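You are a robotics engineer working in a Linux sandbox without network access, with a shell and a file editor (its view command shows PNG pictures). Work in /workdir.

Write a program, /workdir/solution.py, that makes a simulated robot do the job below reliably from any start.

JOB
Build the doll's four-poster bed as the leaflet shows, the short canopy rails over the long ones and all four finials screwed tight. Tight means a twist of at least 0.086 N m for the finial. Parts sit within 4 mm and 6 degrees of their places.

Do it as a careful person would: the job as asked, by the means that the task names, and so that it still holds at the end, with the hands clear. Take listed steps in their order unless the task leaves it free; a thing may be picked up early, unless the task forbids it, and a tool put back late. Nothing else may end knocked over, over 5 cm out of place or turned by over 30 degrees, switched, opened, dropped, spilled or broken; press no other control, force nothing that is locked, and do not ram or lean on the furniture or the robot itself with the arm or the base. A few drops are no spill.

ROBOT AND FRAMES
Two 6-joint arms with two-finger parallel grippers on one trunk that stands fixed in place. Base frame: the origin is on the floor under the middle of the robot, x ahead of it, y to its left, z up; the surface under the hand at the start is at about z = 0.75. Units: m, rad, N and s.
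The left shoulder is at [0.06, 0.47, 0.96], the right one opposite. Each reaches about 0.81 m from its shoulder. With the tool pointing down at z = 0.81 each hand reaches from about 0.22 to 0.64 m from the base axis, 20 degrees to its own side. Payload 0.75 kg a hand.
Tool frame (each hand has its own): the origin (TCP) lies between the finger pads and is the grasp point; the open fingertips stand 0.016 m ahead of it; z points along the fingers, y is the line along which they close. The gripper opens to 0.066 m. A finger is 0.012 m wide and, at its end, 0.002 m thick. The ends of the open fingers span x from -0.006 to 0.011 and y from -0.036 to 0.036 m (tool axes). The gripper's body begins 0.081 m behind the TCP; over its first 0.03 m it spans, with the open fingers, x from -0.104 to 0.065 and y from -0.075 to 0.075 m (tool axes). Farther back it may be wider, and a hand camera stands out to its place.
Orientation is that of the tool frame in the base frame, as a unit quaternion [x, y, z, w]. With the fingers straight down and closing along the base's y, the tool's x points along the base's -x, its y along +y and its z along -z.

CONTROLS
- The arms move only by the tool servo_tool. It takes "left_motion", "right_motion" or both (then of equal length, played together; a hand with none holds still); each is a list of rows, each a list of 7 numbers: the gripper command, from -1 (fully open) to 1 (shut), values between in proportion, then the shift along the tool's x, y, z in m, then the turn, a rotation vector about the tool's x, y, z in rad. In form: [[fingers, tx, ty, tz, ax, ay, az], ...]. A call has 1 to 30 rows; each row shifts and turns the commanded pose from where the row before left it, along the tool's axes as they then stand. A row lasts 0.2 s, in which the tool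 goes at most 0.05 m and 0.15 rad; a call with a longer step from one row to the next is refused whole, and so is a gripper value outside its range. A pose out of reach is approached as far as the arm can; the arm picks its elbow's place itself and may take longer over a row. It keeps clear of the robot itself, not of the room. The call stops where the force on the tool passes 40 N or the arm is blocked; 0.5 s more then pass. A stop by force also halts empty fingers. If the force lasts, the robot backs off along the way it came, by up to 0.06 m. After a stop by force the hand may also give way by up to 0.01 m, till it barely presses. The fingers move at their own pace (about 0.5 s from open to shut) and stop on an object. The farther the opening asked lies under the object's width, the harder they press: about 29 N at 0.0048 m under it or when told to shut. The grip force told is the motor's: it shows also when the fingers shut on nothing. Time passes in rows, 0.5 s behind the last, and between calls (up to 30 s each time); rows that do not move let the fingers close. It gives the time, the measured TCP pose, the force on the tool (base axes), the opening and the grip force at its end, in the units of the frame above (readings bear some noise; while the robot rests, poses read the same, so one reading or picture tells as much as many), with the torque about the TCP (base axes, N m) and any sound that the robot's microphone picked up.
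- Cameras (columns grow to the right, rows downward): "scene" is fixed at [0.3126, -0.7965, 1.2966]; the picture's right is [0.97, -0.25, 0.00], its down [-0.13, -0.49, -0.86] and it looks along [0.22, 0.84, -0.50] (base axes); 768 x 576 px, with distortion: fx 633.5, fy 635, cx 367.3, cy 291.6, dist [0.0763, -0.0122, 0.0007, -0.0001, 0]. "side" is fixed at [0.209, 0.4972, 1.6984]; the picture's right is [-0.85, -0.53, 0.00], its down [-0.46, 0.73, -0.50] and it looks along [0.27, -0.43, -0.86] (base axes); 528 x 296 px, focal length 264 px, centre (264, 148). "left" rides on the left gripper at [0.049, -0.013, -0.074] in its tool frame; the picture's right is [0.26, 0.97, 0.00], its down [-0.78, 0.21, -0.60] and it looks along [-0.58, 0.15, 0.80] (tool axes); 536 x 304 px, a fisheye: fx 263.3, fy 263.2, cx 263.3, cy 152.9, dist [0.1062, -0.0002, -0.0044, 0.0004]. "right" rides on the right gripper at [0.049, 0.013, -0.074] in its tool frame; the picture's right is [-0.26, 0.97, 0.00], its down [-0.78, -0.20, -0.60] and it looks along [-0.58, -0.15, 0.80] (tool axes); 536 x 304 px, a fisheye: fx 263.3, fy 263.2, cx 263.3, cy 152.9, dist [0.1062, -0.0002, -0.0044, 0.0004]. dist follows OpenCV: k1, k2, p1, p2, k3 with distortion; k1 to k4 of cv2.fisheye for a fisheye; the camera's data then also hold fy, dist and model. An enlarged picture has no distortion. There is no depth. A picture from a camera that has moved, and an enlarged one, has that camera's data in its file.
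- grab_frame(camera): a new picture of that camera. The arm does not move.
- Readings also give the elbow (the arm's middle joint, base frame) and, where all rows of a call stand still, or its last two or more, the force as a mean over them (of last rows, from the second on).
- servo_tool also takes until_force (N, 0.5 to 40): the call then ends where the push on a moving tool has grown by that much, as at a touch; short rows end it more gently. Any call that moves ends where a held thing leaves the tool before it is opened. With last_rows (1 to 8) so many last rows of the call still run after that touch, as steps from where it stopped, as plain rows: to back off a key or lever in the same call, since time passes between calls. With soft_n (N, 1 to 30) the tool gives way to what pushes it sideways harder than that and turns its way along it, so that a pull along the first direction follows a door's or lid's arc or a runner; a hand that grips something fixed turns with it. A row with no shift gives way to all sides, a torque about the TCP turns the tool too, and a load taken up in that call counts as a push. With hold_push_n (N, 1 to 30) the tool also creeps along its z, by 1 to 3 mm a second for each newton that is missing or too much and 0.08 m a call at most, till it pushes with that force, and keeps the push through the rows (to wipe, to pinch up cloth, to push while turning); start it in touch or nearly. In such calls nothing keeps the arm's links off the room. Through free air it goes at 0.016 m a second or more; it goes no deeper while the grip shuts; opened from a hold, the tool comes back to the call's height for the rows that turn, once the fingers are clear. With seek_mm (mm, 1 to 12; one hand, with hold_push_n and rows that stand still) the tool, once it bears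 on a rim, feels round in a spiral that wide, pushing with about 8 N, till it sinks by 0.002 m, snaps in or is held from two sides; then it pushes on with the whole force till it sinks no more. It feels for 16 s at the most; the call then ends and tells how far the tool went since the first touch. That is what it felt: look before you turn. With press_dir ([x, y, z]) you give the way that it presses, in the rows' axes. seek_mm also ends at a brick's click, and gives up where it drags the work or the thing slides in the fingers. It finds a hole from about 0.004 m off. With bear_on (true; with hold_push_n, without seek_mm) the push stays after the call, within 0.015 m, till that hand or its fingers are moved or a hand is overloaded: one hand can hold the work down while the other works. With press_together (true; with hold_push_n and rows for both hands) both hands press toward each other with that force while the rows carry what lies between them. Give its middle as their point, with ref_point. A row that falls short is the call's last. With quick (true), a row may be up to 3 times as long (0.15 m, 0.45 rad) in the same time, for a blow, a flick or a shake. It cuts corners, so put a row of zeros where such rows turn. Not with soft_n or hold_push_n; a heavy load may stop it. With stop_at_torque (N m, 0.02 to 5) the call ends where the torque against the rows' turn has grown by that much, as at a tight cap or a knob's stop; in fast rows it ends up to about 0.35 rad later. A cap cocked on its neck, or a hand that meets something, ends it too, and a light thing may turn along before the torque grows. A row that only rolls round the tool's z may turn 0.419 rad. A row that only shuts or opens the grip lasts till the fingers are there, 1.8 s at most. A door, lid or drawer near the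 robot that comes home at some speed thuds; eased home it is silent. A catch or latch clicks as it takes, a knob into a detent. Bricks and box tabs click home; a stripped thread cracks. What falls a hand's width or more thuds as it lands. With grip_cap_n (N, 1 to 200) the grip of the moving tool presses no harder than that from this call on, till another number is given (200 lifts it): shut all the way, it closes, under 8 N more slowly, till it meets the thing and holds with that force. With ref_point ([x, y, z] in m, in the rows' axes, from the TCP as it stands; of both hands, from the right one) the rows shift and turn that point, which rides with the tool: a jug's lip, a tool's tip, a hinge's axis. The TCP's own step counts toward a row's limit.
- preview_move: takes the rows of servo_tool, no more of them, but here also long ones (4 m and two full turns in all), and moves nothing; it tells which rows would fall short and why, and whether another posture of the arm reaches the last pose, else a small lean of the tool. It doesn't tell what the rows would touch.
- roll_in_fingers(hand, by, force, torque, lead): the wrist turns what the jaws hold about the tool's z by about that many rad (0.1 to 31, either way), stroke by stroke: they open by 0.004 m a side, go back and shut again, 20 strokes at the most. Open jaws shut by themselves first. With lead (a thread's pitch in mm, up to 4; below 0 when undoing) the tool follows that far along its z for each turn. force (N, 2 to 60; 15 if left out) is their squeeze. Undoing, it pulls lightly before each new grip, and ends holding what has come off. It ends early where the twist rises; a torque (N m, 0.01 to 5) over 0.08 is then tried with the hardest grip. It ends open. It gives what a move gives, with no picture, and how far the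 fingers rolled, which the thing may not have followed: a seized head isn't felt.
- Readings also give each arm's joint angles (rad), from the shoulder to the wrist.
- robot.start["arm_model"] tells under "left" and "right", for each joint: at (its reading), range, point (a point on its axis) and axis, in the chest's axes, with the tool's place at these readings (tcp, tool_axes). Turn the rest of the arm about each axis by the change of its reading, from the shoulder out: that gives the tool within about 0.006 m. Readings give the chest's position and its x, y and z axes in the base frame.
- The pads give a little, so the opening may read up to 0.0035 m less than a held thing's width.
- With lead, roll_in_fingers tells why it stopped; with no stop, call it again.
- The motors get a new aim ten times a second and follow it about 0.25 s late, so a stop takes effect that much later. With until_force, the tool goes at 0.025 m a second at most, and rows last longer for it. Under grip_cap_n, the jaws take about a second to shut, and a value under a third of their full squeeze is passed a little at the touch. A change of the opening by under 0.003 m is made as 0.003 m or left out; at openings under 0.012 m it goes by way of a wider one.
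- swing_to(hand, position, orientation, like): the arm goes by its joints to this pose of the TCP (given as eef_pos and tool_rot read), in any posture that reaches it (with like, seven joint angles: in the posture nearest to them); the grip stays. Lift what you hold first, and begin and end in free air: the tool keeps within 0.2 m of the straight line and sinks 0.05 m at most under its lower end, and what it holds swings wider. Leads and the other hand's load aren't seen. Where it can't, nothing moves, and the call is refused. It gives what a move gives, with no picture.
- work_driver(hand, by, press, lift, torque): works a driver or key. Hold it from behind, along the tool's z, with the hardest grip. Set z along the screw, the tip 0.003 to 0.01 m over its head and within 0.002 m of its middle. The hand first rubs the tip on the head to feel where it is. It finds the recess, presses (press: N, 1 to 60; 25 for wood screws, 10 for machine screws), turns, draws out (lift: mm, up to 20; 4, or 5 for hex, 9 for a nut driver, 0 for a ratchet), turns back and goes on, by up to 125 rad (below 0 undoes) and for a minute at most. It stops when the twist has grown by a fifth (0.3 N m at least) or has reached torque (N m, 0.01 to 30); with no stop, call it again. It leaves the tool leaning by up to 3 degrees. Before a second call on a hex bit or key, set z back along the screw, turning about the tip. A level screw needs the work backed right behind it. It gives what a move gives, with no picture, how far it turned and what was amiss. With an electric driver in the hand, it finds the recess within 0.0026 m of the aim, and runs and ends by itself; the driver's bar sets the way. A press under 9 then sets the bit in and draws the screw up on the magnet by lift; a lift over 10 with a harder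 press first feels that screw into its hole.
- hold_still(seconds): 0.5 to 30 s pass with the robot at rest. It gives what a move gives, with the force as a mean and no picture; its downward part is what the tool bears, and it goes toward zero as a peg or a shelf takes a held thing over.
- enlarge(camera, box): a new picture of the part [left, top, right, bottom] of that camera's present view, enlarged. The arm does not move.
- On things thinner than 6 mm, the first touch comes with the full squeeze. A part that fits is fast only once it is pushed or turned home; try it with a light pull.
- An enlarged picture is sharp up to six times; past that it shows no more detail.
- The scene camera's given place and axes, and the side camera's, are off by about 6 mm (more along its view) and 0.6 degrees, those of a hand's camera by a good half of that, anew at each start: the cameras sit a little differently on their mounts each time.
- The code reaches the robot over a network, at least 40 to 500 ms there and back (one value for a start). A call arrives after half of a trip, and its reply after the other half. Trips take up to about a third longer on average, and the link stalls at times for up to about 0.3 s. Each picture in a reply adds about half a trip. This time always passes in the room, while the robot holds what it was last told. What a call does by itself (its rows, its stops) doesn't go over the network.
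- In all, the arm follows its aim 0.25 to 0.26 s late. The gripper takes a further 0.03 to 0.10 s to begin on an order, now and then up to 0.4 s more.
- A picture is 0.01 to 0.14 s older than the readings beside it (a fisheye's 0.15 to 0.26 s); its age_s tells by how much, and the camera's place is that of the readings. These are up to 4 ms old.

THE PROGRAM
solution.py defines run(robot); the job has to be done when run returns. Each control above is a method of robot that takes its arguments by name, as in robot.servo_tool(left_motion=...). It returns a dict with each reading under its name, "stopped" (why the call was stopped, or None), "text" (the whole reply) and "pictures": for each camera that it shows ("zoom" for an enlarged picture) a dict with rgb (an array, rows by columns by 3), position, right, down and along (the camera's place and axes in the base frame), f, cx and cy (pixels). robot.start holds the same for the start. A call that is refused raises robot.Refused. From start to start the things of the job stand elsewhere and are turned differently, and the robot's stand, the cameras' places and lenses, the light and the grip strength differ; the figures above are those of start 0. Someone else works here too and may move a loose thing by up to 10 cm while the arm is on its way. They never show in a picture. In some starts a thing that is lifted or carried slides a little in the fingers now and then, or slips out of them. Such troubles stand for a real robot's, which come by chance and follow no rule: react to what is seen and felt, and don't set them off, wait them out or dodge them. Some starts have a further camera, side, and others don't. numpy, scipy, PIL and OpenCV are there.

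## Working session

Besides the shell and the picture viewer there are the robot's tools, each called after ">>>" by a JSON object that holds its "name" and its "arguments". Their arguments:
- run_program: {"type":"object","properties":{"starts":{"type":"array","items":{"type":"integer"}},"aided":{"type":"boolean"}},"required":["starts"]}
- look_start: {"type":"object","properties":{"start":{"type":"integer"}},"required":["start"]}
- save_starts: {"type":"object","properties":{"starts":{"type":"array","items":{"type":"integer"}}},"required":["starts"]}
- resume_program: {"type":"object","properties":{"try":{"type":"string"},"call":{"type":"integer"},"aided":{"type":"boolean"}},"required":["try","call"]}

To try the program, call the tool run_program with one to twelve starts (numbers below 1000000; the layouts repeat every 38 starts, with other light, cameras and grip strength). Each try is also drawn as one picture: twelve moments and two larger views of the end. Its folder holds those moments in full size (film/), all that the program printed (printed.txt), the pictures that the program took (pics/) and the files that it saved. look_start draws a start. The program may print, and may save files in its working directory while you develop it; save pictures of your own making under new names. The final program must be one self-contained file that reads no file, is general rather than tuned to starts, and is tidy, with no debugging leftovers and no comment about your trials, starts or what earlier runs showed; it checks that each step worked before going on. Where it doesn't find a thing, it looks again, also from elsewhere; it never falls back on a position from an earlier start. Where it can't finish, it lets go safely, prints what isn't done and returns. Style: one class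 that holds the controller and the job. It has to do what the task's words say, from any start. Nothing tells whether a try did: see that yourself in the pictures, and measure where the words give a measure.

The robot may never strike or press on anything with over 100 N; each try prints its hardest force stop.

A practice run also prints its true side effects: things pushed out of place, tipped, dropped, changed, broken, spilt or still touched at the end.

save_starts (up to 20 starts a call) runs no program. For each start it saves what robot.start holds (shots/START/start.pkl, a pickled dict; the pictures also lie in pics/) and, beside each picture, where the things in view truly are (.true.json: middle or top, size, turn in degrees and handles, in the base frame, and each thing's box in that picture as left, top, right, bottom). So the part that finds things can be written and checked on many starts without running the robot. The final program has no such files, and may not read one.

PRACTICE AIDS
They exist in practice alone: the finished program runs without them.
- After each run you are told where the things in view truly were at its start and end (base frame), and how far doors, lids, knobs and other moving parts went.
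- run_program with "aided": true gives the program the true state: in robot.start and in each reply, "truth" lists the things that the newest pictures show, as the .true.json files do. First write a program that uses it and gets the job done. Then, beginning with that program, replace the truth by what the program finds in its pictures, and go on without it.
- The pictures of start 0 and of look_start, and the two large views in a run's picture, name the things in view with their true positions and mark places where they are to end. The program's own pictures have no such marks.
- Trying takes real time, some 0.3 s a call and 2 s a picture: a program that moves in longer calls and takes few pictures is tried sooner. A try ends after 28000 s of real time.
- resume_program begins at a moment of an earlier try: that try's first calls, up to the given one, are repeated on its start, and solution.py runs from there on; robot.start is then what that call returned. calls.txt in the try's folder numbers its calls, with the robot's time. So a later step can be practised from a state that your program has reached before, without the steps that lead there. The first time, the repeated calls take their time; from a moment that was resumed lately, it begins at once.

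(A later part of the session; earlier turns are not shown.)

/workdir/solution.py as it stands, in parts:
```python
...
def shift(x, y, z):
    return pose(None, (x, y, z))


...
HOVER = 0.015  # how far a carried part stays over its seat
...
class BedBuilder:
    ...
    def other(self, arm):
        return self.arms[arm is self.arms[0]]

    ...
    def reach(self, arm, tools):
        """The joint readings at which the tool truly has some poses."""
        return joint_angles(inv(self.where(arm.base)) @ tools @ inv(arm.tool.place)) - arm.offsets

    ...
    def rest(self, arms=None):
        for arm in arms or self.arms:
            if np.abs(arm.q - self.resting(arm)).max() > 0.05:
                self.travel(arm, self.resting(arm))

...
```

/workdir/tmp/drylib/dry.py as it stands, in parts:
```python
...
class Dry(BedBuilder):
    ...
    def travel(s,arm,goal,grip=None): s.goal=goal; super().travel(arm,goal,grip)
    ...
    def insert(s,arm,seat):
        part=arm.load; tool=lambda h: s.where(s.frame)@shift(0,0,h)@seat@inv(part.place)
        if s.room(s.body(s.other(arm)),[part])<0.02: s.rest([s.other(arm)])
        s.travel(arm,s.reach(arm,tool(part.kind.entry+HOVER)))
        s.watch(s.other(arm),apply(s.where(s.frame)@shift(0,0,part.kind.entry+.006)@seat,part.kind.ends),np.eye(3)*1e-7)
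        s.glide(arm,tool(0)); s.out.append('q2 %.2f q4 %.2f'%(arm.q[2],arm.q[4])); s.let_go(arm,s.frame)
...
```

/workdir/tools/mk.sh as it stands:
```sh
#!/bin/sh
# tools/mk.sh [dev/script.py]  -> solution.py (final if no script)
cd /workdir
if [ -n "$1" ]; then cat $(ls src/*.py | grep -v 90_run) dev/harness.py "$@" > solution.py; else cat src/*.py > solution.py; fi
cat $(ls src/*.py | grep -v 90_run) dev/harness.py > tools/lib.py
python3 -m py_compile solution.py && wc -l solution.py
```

```bash
cd /workdir && rm -rf runs/037_*/pics runs/036_*/pics runs/*/ov runs/*/st; du -sh runs; cat src/75*.py | sed -n 1,100p; cat src/80*.py src/90*.py
```

```text
579M	runs

    # ------------------------------------------------------------ handling parts

    def suspect(self, thing, share=1):
        """Allows for a share of how far a thing may have strayed: in the fingers, on the table or in its seat."""
        arm, about = self.holder(thing), self.where(thing)
        if arm:
            doubt, about = (5, 0.7, 5, 40, 150, 40), self.where(arm.tool)
        elif thing.parent is not self.frame:
            doubt, about = (8, 8, 0, 0, 0, 50) if thing in self.bases else (8, 8, 1, 25, 25, 120), None
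        elif thing.place[2, 3] > STUD[2]:
            doubt = (6 if thing.kind is FINIAL else 2, 6, 0.7, 15, 7, 30)
        else:
            doubt = (0.5, 0.5, 0.5) + ((15, 5, 5) if thing.kind is SLAT else (40, 40, 20))
        self.loosen(thing, np.sqrt(share) * np.array(doubt), about)

    def inspect(self, arms, points, things, radius=0.05):
        """Takes pictures round some points and fits some things in them; gives the pictures."""
        views = []
        for arm, point in itertools.product(arms, np.reshape(points, (-1, 3))):
            x, y, z = apply(inv(self.where(arm.camera)), point)
            if abs(x) < z and -1.2 * z < y < 0.6 * z:
                views.append(self.photograph(arm, point + radius * np.r_[np.eye(3), -np.eye(3)]))
        for thing in things:
            self.track(views, thing)
        return views

    def belied(self, views, things):
        """Whether some pictures speak clearly against the believed poses of some things."""
        qualities = [quality for view in views if (quality := self.agreement([view], things, 40)) is not None]
        return bool(qualities) and np.mean(qualities) < 0.45 and max(qualities) < 0.7

    def set_fingers(self, arm, opening):
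        self.command(arm, [arm.aim] * 2, min(opening, WIDEST), grip_cap_n=UNCAPPED)

    def clasp(self, arm, part, number):
        """Brings the fingers round a part, less open and less deep where it is cramped, and shuts them."""
        sort = part.kind
        grip, approach, span = sort.grips[number], sort.approaches[number], sort.spans[number]
        tool = self.where(part) @ approach
        gap = self.room(self.balls(arm, self.reach(arm, tool), span + PLAY), [part])
        opening = span + np.clip(PLAY + 2 * (gap - MM), PLAY / 2, PLAY)
        gap = self.room(self.balls(arm, self.reach(arm, tool), opening), [part])
        self.glide(arm, tool @ shift(0, 0, -0.03), grip=opening, rest=0)
        self.settle(arm, tool @ shift(0, 0, np.clip(gap, -2.5 * MM, 0)), 1.5 * MM)
        self.set_fingers(arm, 0)
        if not sort.widths[number] - 0.005 < arm.opening < span + 0.004:
            raise RuntimeError(f'the fingers did not get hold of the {sort.name}')
        self.attach(part, arm.tool)
        part.place = part.place @ approach @ inv(grip)
        swing = 1 + (span - sort.widths[number]) / 0.002
        self.loosen(part, np.multiply((1, 1, 1, 30, 30, 30), swing), self.where(arm.tool))
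        self.assume(part, arm.tool, inv(grip), (99, 0.4, 99, 25, 999, 25), grip)
        arm.load, self.other(arm).load = part, None

    def release(self, arm):
        """Opens the fingers and draws them back."""
        self.ease(arm)
        self.set_fingers(arm, arm.opening + PLAY + 2 * MM)
        self.glide(arm, self.where(arm.tool) @ BACK)

    def let_go(self, arm, parent):
        part, arm.load = arm.load, None
        self.attach(part, parent)
        self.loosen(part, (1, 1, 1, 15, 15, 15))
        self.release(arm)

    def pick(self, arm, part, number):
        """Takes a part up; one that turns out to have been moved is left for a new plan."""
        sort = part.kind
        expected = self.where(part) @ sort.approaches[number]
        start = self.reach(arm, expected @ BACK)
        self.travel(arm, start, WIDEST if self.clearance(arm, start, WIDEST) > 0.006 else sort.spans[number] + PLAY)
        self.loosen(part, (1, 1, 0.3, 3, 3, 10))
        if self.belied(self.inspect([arm], expected[:3, 3], [part]), [part]):
            raise RuntimeError(f'the {sort.name} is not where it was')
        if differ(expected, self.where(part) @ sort.approaches[number], 0.012, 0.2):
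            return self.loosen(part, (3, 3, 1, 10, 10, 30))
        bottom = self.corners(part)[:, 2].min()
        self.clasp(arm, part, number)
        rise = bottom - self.corners(part)[:, 2].min() + sort.entry + HOVER + 0.008
        self.glide(arm, shift(0, 0, rise) @ self.where(arm.tool), pace=0.006)
        self.inspect([arm], self.where(arm.tool)[:3, 3], [part])

    def hand_over(self, giver, taker, part, number, place):
        """Passes a part to the other hand; one that has turned so that the hands would meet is left for a new plan."""
        grip, width = part.kind.grips[number], part.kind.widths[number]
        self.travel(giver, self.reach(giver, place @ inv(part.place)))
        start = self.reach(taker, self.where(part) @ grip @ BACK)
        self.travel(taker, start, WIDEST if self.clearance(taker, start, WIDEST) > 0.008 else width + 2 * PLAY)
        if self.belied(self.inspect([taker], (self.where(part) @ grip)[:3, 3], [part]), [part]):
            raise RuntimeError(f'the {part.kind.name} has slid in the fingers')
        if self.leeway(part, [(giver, self.where(giver.tool)), (taker, self.where(part) @ grip)]) < 0.004:
            return self.rest([taker])
        self.clasp(taker, part, number)
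        self.release(giver)
        self.inspect([giver, taker], apply(self.where(part), part.kind.model.middle), [part], 0.07)
        self.glide(giver, self.where(giver.tool) @ BACK, pace=0.025, rest=0)

    def set_down(self, arm, place):

    # ------------------------------------------------------------ the job

    def sits(self, part, seat):
        """Whether a part is down in a seat; the canopy may sway with the posts."""
        place = inv(self.where(self.frame)) @ self.where(part)
        if np.linalg.norm((place - seat)[:3, 3]) > 0.02:
            return False
        seat = max(seat @ part.kind.alike, key=lambda each: each[:3, 0] @ place[:3, 0])
        offset, (*tilt, yaw) = self.offset(part, seat), rotvec(inv(seat) @ place)
        square = part.kind is FINIAL or np.hypot(*tilt) < 0.1 and abs(yaw) < 0.2
        sway = 0.011 if seat[2, 3] > STUD[2] else 0.003
        return square and np.abs(offset[:, :2]).max() < sway and -0.008 < offset[:, 2].max() < 0.003

    def occupant(self, sort, seat):
        """The part that has been left sitting in a seat, or None."""
        return next((part for part in self.family(self.frame) if part.kind is sort and self.sits(part, seat)), None)

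    def is_seated(self, part):
        return any(sort is part.kind and self.sits(part, seat) for sort, seat in STEPS)

    def is_open(self, sort, seat):
        """Whether a seat is empty, and no later part on the same posts stands for it being filled."""
        ends = apply(seat, sort.ends)[:, :2]
        later = [(other, above) for other, above in STEPS
                 if above[2, 3] > seat[2, 3] and cdist(ends, apply(above, other.ends)[:, :2]).min() < MM]
        return not any(self.occupant(*step) for step in [(sort, seat)] + later)

    def install(self, sort, seat):
        """Does one step of the leaflet, and sees that the part sits."""
        for arm in self.arms:
            if arm.load and arm.load.kind is not sort:
                self.put_aside(arm)
        parts = [part for part in self.things if part.kind is sort and (self.holder(part) or not self.is_seated(part))]
        if all(map(self.is_lost, parts)):
            self.hidden.clear()
            raise RuntimeError(f'no {sort.name} is to be seen')
        arm, seat = self.fetch([part for part in parts if not self.is_lost(part)], seat @ sort.alike)
        part = arm.load
        self.insert(arm, seat)
        self.let_go(arm, self.frame)
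        self.verify(self.arms, part)
        if not self.sits(part, seat):
            raise RuntimeError(f'the {sort.name} does not sit in its place')

    def withdraw(self, arm):
        """Takes a hand away from where something went wrong; a part that already sits in a seat stays there."""
        tool = self.where(arm.tool)
        clear = shift(0, 0, arm.load.kind.entry + HOVER) @ tool if arm.load else tool @ BACK
        here, there = self.clearance(arm, np.array([arm.q, self.reach(arm, clear)]), arm.opening)
        if arm.load and self.is_seated(arm.load):
            self.let_go(arm, self.frame)
        elif not (arm.grip or arm.load):
            self.release(arm)
        elif here < min(there, 0.008):
            self.glide(arm, clear, pace=0.006)
        self.rest([arm])

    def free_hands(self):
        """Feels what the hands still hold and takes them away, the freer one first."""
        for arm in self.arms:
            if arm.load:
                self.set_fingers(arm, 0)
                if arm.opening < EMPTY:
                    self.lose(arm.load)
                    arm.load = None
        for arm in sorted(self.arms, key=lambda arm: bool(arm.load) - self.room(self.body(arm))):
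            self.attempt('take a hand away', self.withdraw, arm)
        self.rest()

    def check_load(self, arm):
        """Sees how a part lies in the fingers; if it can't be made out, it is put down and looked for there."""
        part = arm.load
        for _ in range(2):
            self.suspect(part, 2)
            views = self.inspect([arm], self.where(arm.tool)[:3, 3], [part], 0.08)
            if not self.belied(views, [part]):
                return
        self.put_aside(arm)
        self.lose(part)

    def recover(self):
        """After a setback: frees the hands and finds out where everything is now."""
        self.free_hands()
        for arm in self.arms:
            if arm.load:
                self.check_load(arm)
        self.review()

    def check(self):
        """Looks the finished bed over and takes the hands away."""
        self.review()
        self.rest()
        if len(self.tasks()) > 1:
            raise RuntimeError('not every part shows in its place')
        self.checked = True

    def tasks(self):
        """What is still to do, in order, as (words, method, arguments)."""
        if not self.surveyed:
            return [('find the kit and build the bed', self.survey, ())]
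        lost = [thing for thing in self.things if self.is_lost(thing) and thing not in self.hidden]
        return ([(f'find a {thing.kind.name}', self.search, (thing,)) for thing in lost]
                + [(f'fit a {step[0].name}', self.install, step) for step in STEPS if self.is_open(*step)]
                + [('tighten a finial', self.tighten, (finial,)) for finial in self.finials if finial not in self.tight]
                + [('check the finished bed', self.check, ())] * (not self.checked))

    def build(self):
        """Works through the tasks; a setback is answered by a fresh look and a new try."""
        setbacks, shaken = [], False
        while (tasks := self.tasks()) and len(setbacks) < 25 and setbacks.count(len(tasks)) < 6:
            words, method, arguments = ('recover', self.recover, ()) if shaken else tasks[0]
            shaken = not self.attempt(words, method, *arguments)
            if shaken:
                setbacks.append(len(tasks))
                self.shunned += [arm.q for arm in self.arms]
            elif method in (self.install, self.tighten):
                self.shunned.clear()
        if tasks:
            self.attempt('free the hands', self.free_hands)
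            for arm in self.arms:
                if arm.load:
                    self.attempt('let go', self.put_aside, arm)
            self.attempt('take the hands away', self.rest)
            print('Not done:', '; '.join(words for words, _, _ in tasks))

    def attempt(self, words, method, *arguments):
        try:
            method(*arguments)
        except (RuntimeError, ValueError, self.robot.Refused) as trouble:
            print(f'Setback while trying to {words}: {trouble}')
            return False
        return True


def run(robot):
    BedBuilder(robot).build()
```

```bash
cd /workdir && cat src/50*.py
```

```text
    # ------------------------------------------------------------ moving

    def reach(self, arm, tools):
        """The joint readings at which the tool truly has some poses."""
        return joint_angles(inv(self.where(arm.base)) @ tools @ inv(arm.tool.place)) - arm.offsets

    @staticmethod
    def within_range(q):
        folded = q[..., 2] + 0.5 * q[..., 4] * np.cos(q[..., 3]) > 3.05
        return ((q > JOINT_RANGE[0]) & (q < JOINT_RANGE[1])).all(-1) & ~folded & (outreach(q) > 0.12)

    def tool_at(self, arm, q):
        return self.where(arm.base) @ links(q + arm.offsets)[-1] @ arm.tool.place

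    def balls(self, arm, q, opening):
        """Balls that fill an arm and its hand at some joint angles."""
        base, poses = self.where(arm.base), links(q + arm.offsets)
        return np.concatenate([moved(base @ poses[-1], hand_balls(arm.side, opening))]
                              + [moved(base @ poses[k], balls) for k, balls in ARM_BALLS.items()], -2)

    def body(self, arm):
        return self.balls(arm, arm.q, arm.opening)

    def floor(self):
        """The height that the arms stay above: the table's, unless the bed or a tray stands in an unknown place."""
        return TABLE + max([self.corners(thing)[:, 2].max() + 0.02
                            for base in filter(self.is_lost, self.bases) for thing in self.family(base)], default=0)

    def room(self, balls, skip=()):
        """The least gap between each set of balls and the table with all that is on it."""
        points, radii = balls.reshape(-1, 4)[:, :3], 1.1 * balls.reshape(-1, 4)[:, 3]
        gaps, reach = np.minimum(points[:, 2] - self.floor() - radii, 0.03), radii + 0.03
        low, high = (points.T - reach).copy(), (points.T + reach).copy()
        for thing in self.things + self.keep_outs:
            if thing not in skip:
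                corners = self.corners(thing)
                near = np.flatnonzero(((low < corners.max(0)[:, None]) & (high > corners.min(0)[:, None])).all(0))
                away = distance(thing.kind.model, apply(inv(self.where(thing)), points[near]), reach[near])
                gaps[near] = np.minimum(gaps[near], away - radii[near])
        return gaps.reshape(balls.shape[:-1]).min(-1)

    def laden(self, arm, q, opening):
        """Balls that fill an arm, its hand and its load."""
        load = [moved(self.tool_at(arm, q) @ arm.load.place, arm.load.kind.model.balls)] if arm.load else []
        return np.concatenate([self.balls(arm, q, opening)] + load, -2)

    def clearance(self, arm, q, opening):
        """The least gap round an arm and its load, the other arm included, at many joint angles."""
        balls = self.laden(arm, q, opening)
        return np.minimum(self.room(balls, [arm.load]), gap_between(balls, self.body(self.other(arm))))

    def command(self, arm, aims, grip=None, **options):
        """Sends an arm's command through some joint angles."""
        arm.grip = arm.grip if grip is None else grip
        fingers = float(1 - 2 * arm.grip / WIDEST)
        rows = [[fingers, *step] for leg in zip([arm.aim] + aims, aims) for step in strides(*leg)]
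        for first in range(0, len(rows), 30):
            reply = self.read(self.robot.servo_tool(**{f'{arm.name}_motion': rows[first:first + 30]}, **options))
            if reply['stopped'] or 'out of reach' in reply['text']:
                arm.aim = arm.q + RESTING_LEAD
                raise RuntimeError(f'the {arm.name} arm fell short: {reply["stopped"] or "out of reach"}')
        arm.aim = aims[-1]
        return reply

    def drive(self, arm, path, grip=None, free=True, wait=0, rest=1, **options):
        """Takes the joints through a path, with the command leading them by their load and friction."""
        lead, anchor, aims = np.clip(arm.aim - arm.q, *dead_band(arm.q)), arm.q, [arm.aim] * wait
        for q in path:
            moves = np.abs(q - anchor) > (0.0004, 0.0008, 0.0008, 0.002, 0.002, 0.002)
            lead = np.where(moves, np.where(q < anchor, *dead_band(q)), lead)
            anchor = np.where(moves, q, anchor)
            aims.append(anchor + lead)
        reply = self.command(arm, aims + aims[-1:] * rest, grip, **options)
        if free:
            arm.aim = arm.aim + 0.3 * (arm.q - anchor)
        if any(each.load and each.opening < EMPTY for each in self.arms):
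            raise RuntimeError('a part has slipped out of the fingers')
        return reply

    def ease(self, arm):
        """Takes the push off whatever an arm bears on."""
        band = dead_band(arm.q)
        self.command(arm, [arm.q + (np.clip(arm.aim - arm.q, *band) + band.mean(0)) / 2])

    def closest(self, arm, q, tool):
        """Joint angles, on from some others, that bring the tool as close to a pose as their range allows."""
        exact = np.unwrap([q, self.reach(arm, tool)], axis=0)[1]
        if (np.clip(exact, *FULL_RANGE) == exact).all():
            return exact
        return least_squares(lambda trial: twist(inv(tool) @ self.tool_at(arm, trial)) * np.repeat((1000, 150), 3),
                             np.clip(q, *JOINT_RANGE), bounds=FULL_RANGE).x

    def glide(self, arm, tool, pace=0.012, **options):
        """Moves the tool straight to a pose."""
        start, path = self.where(arm.tool), [arm.q]
        step = twist(inv(start) @ tool)
        count = int(max(np.linalg.norm(step[:3]), 0.2 * np.linalg.norm(step[3:])) / pace) + 1
        for part in np.linspace(0, 1, count + 1)[1:]:
            path.append(self.closest(arm, path[-1], start @ nudge(step * part)))
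        return self.drive(arm, path[1:], **options)

    def settle(self, arm, tool, tolerance):
        """Glides to a pose, and again while the tool has come to rest too far from it."""
        for _ in range(3):
            if np.linalg.norm((self.where(arm.tool) - tool)[:3, 3]) > tolerance:
                self.glide(arm, tool, pace=0.008)

    @staticmethod
    def between(stops, pace):
        """Joint angles along straight legs through some stops."""
        path = [stops[0]]
        for a, b in zip(stops, stops[1:]):
            steps = np.array([screws(q) @ (b - a) for q in np.linspace(a, b, 4)])
            length = max(np.linalg.norm(steps[:, :3], axis=1).max(), 0.33 * np.linalg.norm(steps[:, 3:], axis=1).max(),
                         0.15 * np.abs(b - a).max())
            path.extend(np.linspace(a, b, int(length / pace) + 2)[1:])

    def route(self, arm, goal, opening):
        """Stops on a clear way to some joint angles, or None; ways grow from both ends till two of them join."""
        ends = np.array([arm.q, goal])
        end_gaps, tools = self.clearance(arm, ends, opening), self.tool_at(arm, ends)

        def is_clear(a, b):
            for path in (self.between([a, b], pace) for pace in (0.06, 0.012)):
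                away = np.linalg.norm((self.tool_at(arm, path)[:, None] - tools) * (0.2, 0.2, 0.2, 1), axis=(2, 3))
                wanted = np.minimum(0.022 * care, (end_gaps + 0.15 * care ** 2 * away).min(1) - 0.003)
                wanted = np.maximum(wanted, np.minimum(end_gaps + 0.3 * away, 0).min(1) - 0.003)
                overhead = outreach(path).min() < min(0.1, outreach(arm.q) - MM)
                if overhead or (self.clearance(arm, path, opening) < wanted).any():
                    return False
            return True

        def onward(q, size):
            tool = self.tool_at(arm, q)
            back = unit((arm.shoulder - tool[:3, 3]) * (1, 1, 0))
            move = self.random.uniform(0, 1, 3) @ [EZ, 0.7 * back, -0.7 * tool[:3, 2]] + self.random.normal(0, 0.3, 3)
            swing = (self.random.choice([*ends, self.resting(arm)]) - q) * self.random.random(6) ** 2
            return np.clip(self.reach(arm, shift(*move * size) @ tool) + 3 * size * swing, *EASY_RANGE)

        trees = [[arm.q]], [[goal]]
        for attempt in range(500):
            care, side = 1 - attempt / 900, attempt % 2
            way = trees[side][int(len(trees[side]) * self.random.random() ** 2)]
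            if attempt:
                way = way + [onward(way[-1], self.random.uniform(0.03, min(0.1 + 0.01 * attempt, 0.3)))]
                if not is_clear(*way[-2:]):
                    continue
                trees[side].append(way)
            others = trees[1 - side]
            for other in [min(others, key=lambda other: np.abs(other[-1] - way[-1]).sum())] + others[1:][-2:]:
                if is_clear(way[-1], other[-1]):
                    stops = other + way[::-1] if side else way + other[::-1]
                    for k in range(len(stops) - 2, 0, -1):
                        if is_clear(stops[k - 1], stops[k + 1]):
                            del stops[k]
                    return self.safer(arm, stops, is_clear) if arm.load else stops
        return None

    def safer(self, arm, stops, is_clear):
        """Bends a clear way so that the load is carried low, not far and well in from the table's edge."""
        def risk(way):
            path = np.linspace(way[:-1], way[1:], 7)
            places = self.tool_at(arm, path) @ arm.load.place
            steps = np.linalg.norm(np.diff(places * (0.1, 0.1, 0.1, 1), axis=0), axis=(2, 3))
            perils = self.peril(arm.load, places) + 0.5
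            return (steps * (perils[1:] + perils[:-1])).sum()

        way = np.array([stops[0]] + [a + (b - a) * part for a, b in zip(stops, stops[1:]) for part in (0.3, 1)])
        least, checks = risk(way), 0
        for k in self.random.integers(1, len(way) - 1, 400):
            pulled = way[k] + ((way[k - 1] + way[k + 1]) / 2 - way[k]) * self.random.random(6) * self.random.random()
            trial, tool = way.copy(), shift(*self.random.normal(0, 0.025, 3)) @ self.tool_at(arm, pulled)
            trial[k] = np.clip(self.reach(arm, tool), *EASY_RANGE)
            if checks < 50 and risk(trial) < 0.99 * least:
                checks += 1
                if is_clear(trial[k - 1], trial[k]) and is_clear(trial[k], trial[k + 1]):
                    way, least = trial, risk(trial)
        return list(way)

    def travel(self, arm, goal, grip=None):
        """Takes an arm through free air to some joint angles; the other arm, if open, makes way where it must."""
        opening, other = max(arm.opening, grip or 0), self.other(arm)
        blocked = gap_between(self.laden(arm, goal, opening), self.body(other)) < 0.02
        stops = None if blocked and other.grip else self.route(arm, goal, opening)
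        if stops is None and other.grip and (way_out := self.route(other, self.resting(other), other.opening)):
            self.follow(other, way_out)
            stops = self.route(arm, goal, opening)
        if stops is None:
            raise RuntimeError(f'the {arm.name} arm finds no clear way')
        self.follow(arm, stops, grip)

    def follow(self, arm, stops, grip=None):
        path = self.between(stops, 0.01)
        slow = np.flatnonzero(self.clearance(arm, path, arm.opening) < 0.028)
        rows = np.unique(np.r_[np.arange(0, len(path), 4), slow - slow % 2, len(path) - 2, len(path) - 1])
        self.drive(arm, path[rows[1:]], grip)

    def rest(self, arms=None):
        for arm in arms or self.arms:
            if np.abs(arm.q - self.resting(arm)).max() > 0.05:
                self.travel(arm, self.resting(arm))

    @staticmethod
    def resting(arm):
        return np.array([-0.2 * arm.side, -0.5, 1.6, 0, 1.3, 0])
```

```bash
cd /workdir && python3 - <<'E'
import sys; sys.path.insert(0,'tools'); from ed import *
sub('75','''        part = arm.load
        self.travel(arm, self.reach(arm, shift(0, 0, HOVER) @ place''','''        part = arm.load
        self.rest([self.other(arm)])
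        self.travel(arm, self.reach(arm, shift(0, 0, HOVER) @ place''')
E
tools/mk.sh; awk 'length>120' solution.py | wc -l; grep -n "open(\|pickle\|import " solution.py; cp -r src tmp/src_v10; (OPENBLAS_NUM_THREADS=1 python3 tools/dry.py 47 > tmp/d47.txt 2>&1 & OPENBLAS_NUM_THREADS=1 python3 tools/dry.py 25 > tmp/d25.txt 2>&1; wait); tail -5 tmp/d47.txt tmp/d25.txt
```

```text
2123 solution.py
0
7:import itertools
8:from types import SimpleNamespace as Record
10:import cv2
11:import numpy as np
12:from scipy.linalg import block_diag
13:from scipy.optimize import least_squares
14:from scipy.spatial import ConvexHull
15:from scipy.spatial.distance import cdist
16:from scipy.spatial.transform import Rotation
2008:    def is_open(self, sort, seat):
2090:                + [(f'fit a {step[0].name}', self.install, step) for step in STEPS if self.is_open(*step)]tail: option used in invalid context -- 5
```

```bash
cd /workdir && tail -n 5 tmp/d47.txt; tail -n 5 tmp/d25.txt; cp solution.py keep/final_v10.py; head -12 solution.py
```

```text
47 [547.   0.] calls 196 rows 2042 overs 6 downs 1 cpu 42 r12/t45 l11/t45 l43/t0 r42/t0
25 [544.  26.] calls 198 rows 2026 overs 4 downs 3 cpu 41 l42/t0 l14/t45 r23/t25 r13/t55
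"""Builds the doll's four-poster bed with two arms.

The kit is found by fitting its shapes to the pictures of the hand cameras. Each part is carried over its seat,
lined up while the other hand's camera watches, lowered and seen to sit. Last, the finials are turned till they
bear the twist that is asked for.
"""
import itertools
from types import SimpleNamespace as Record

import cv2
import numpy as np
from scipy.linalg import block_diag
```

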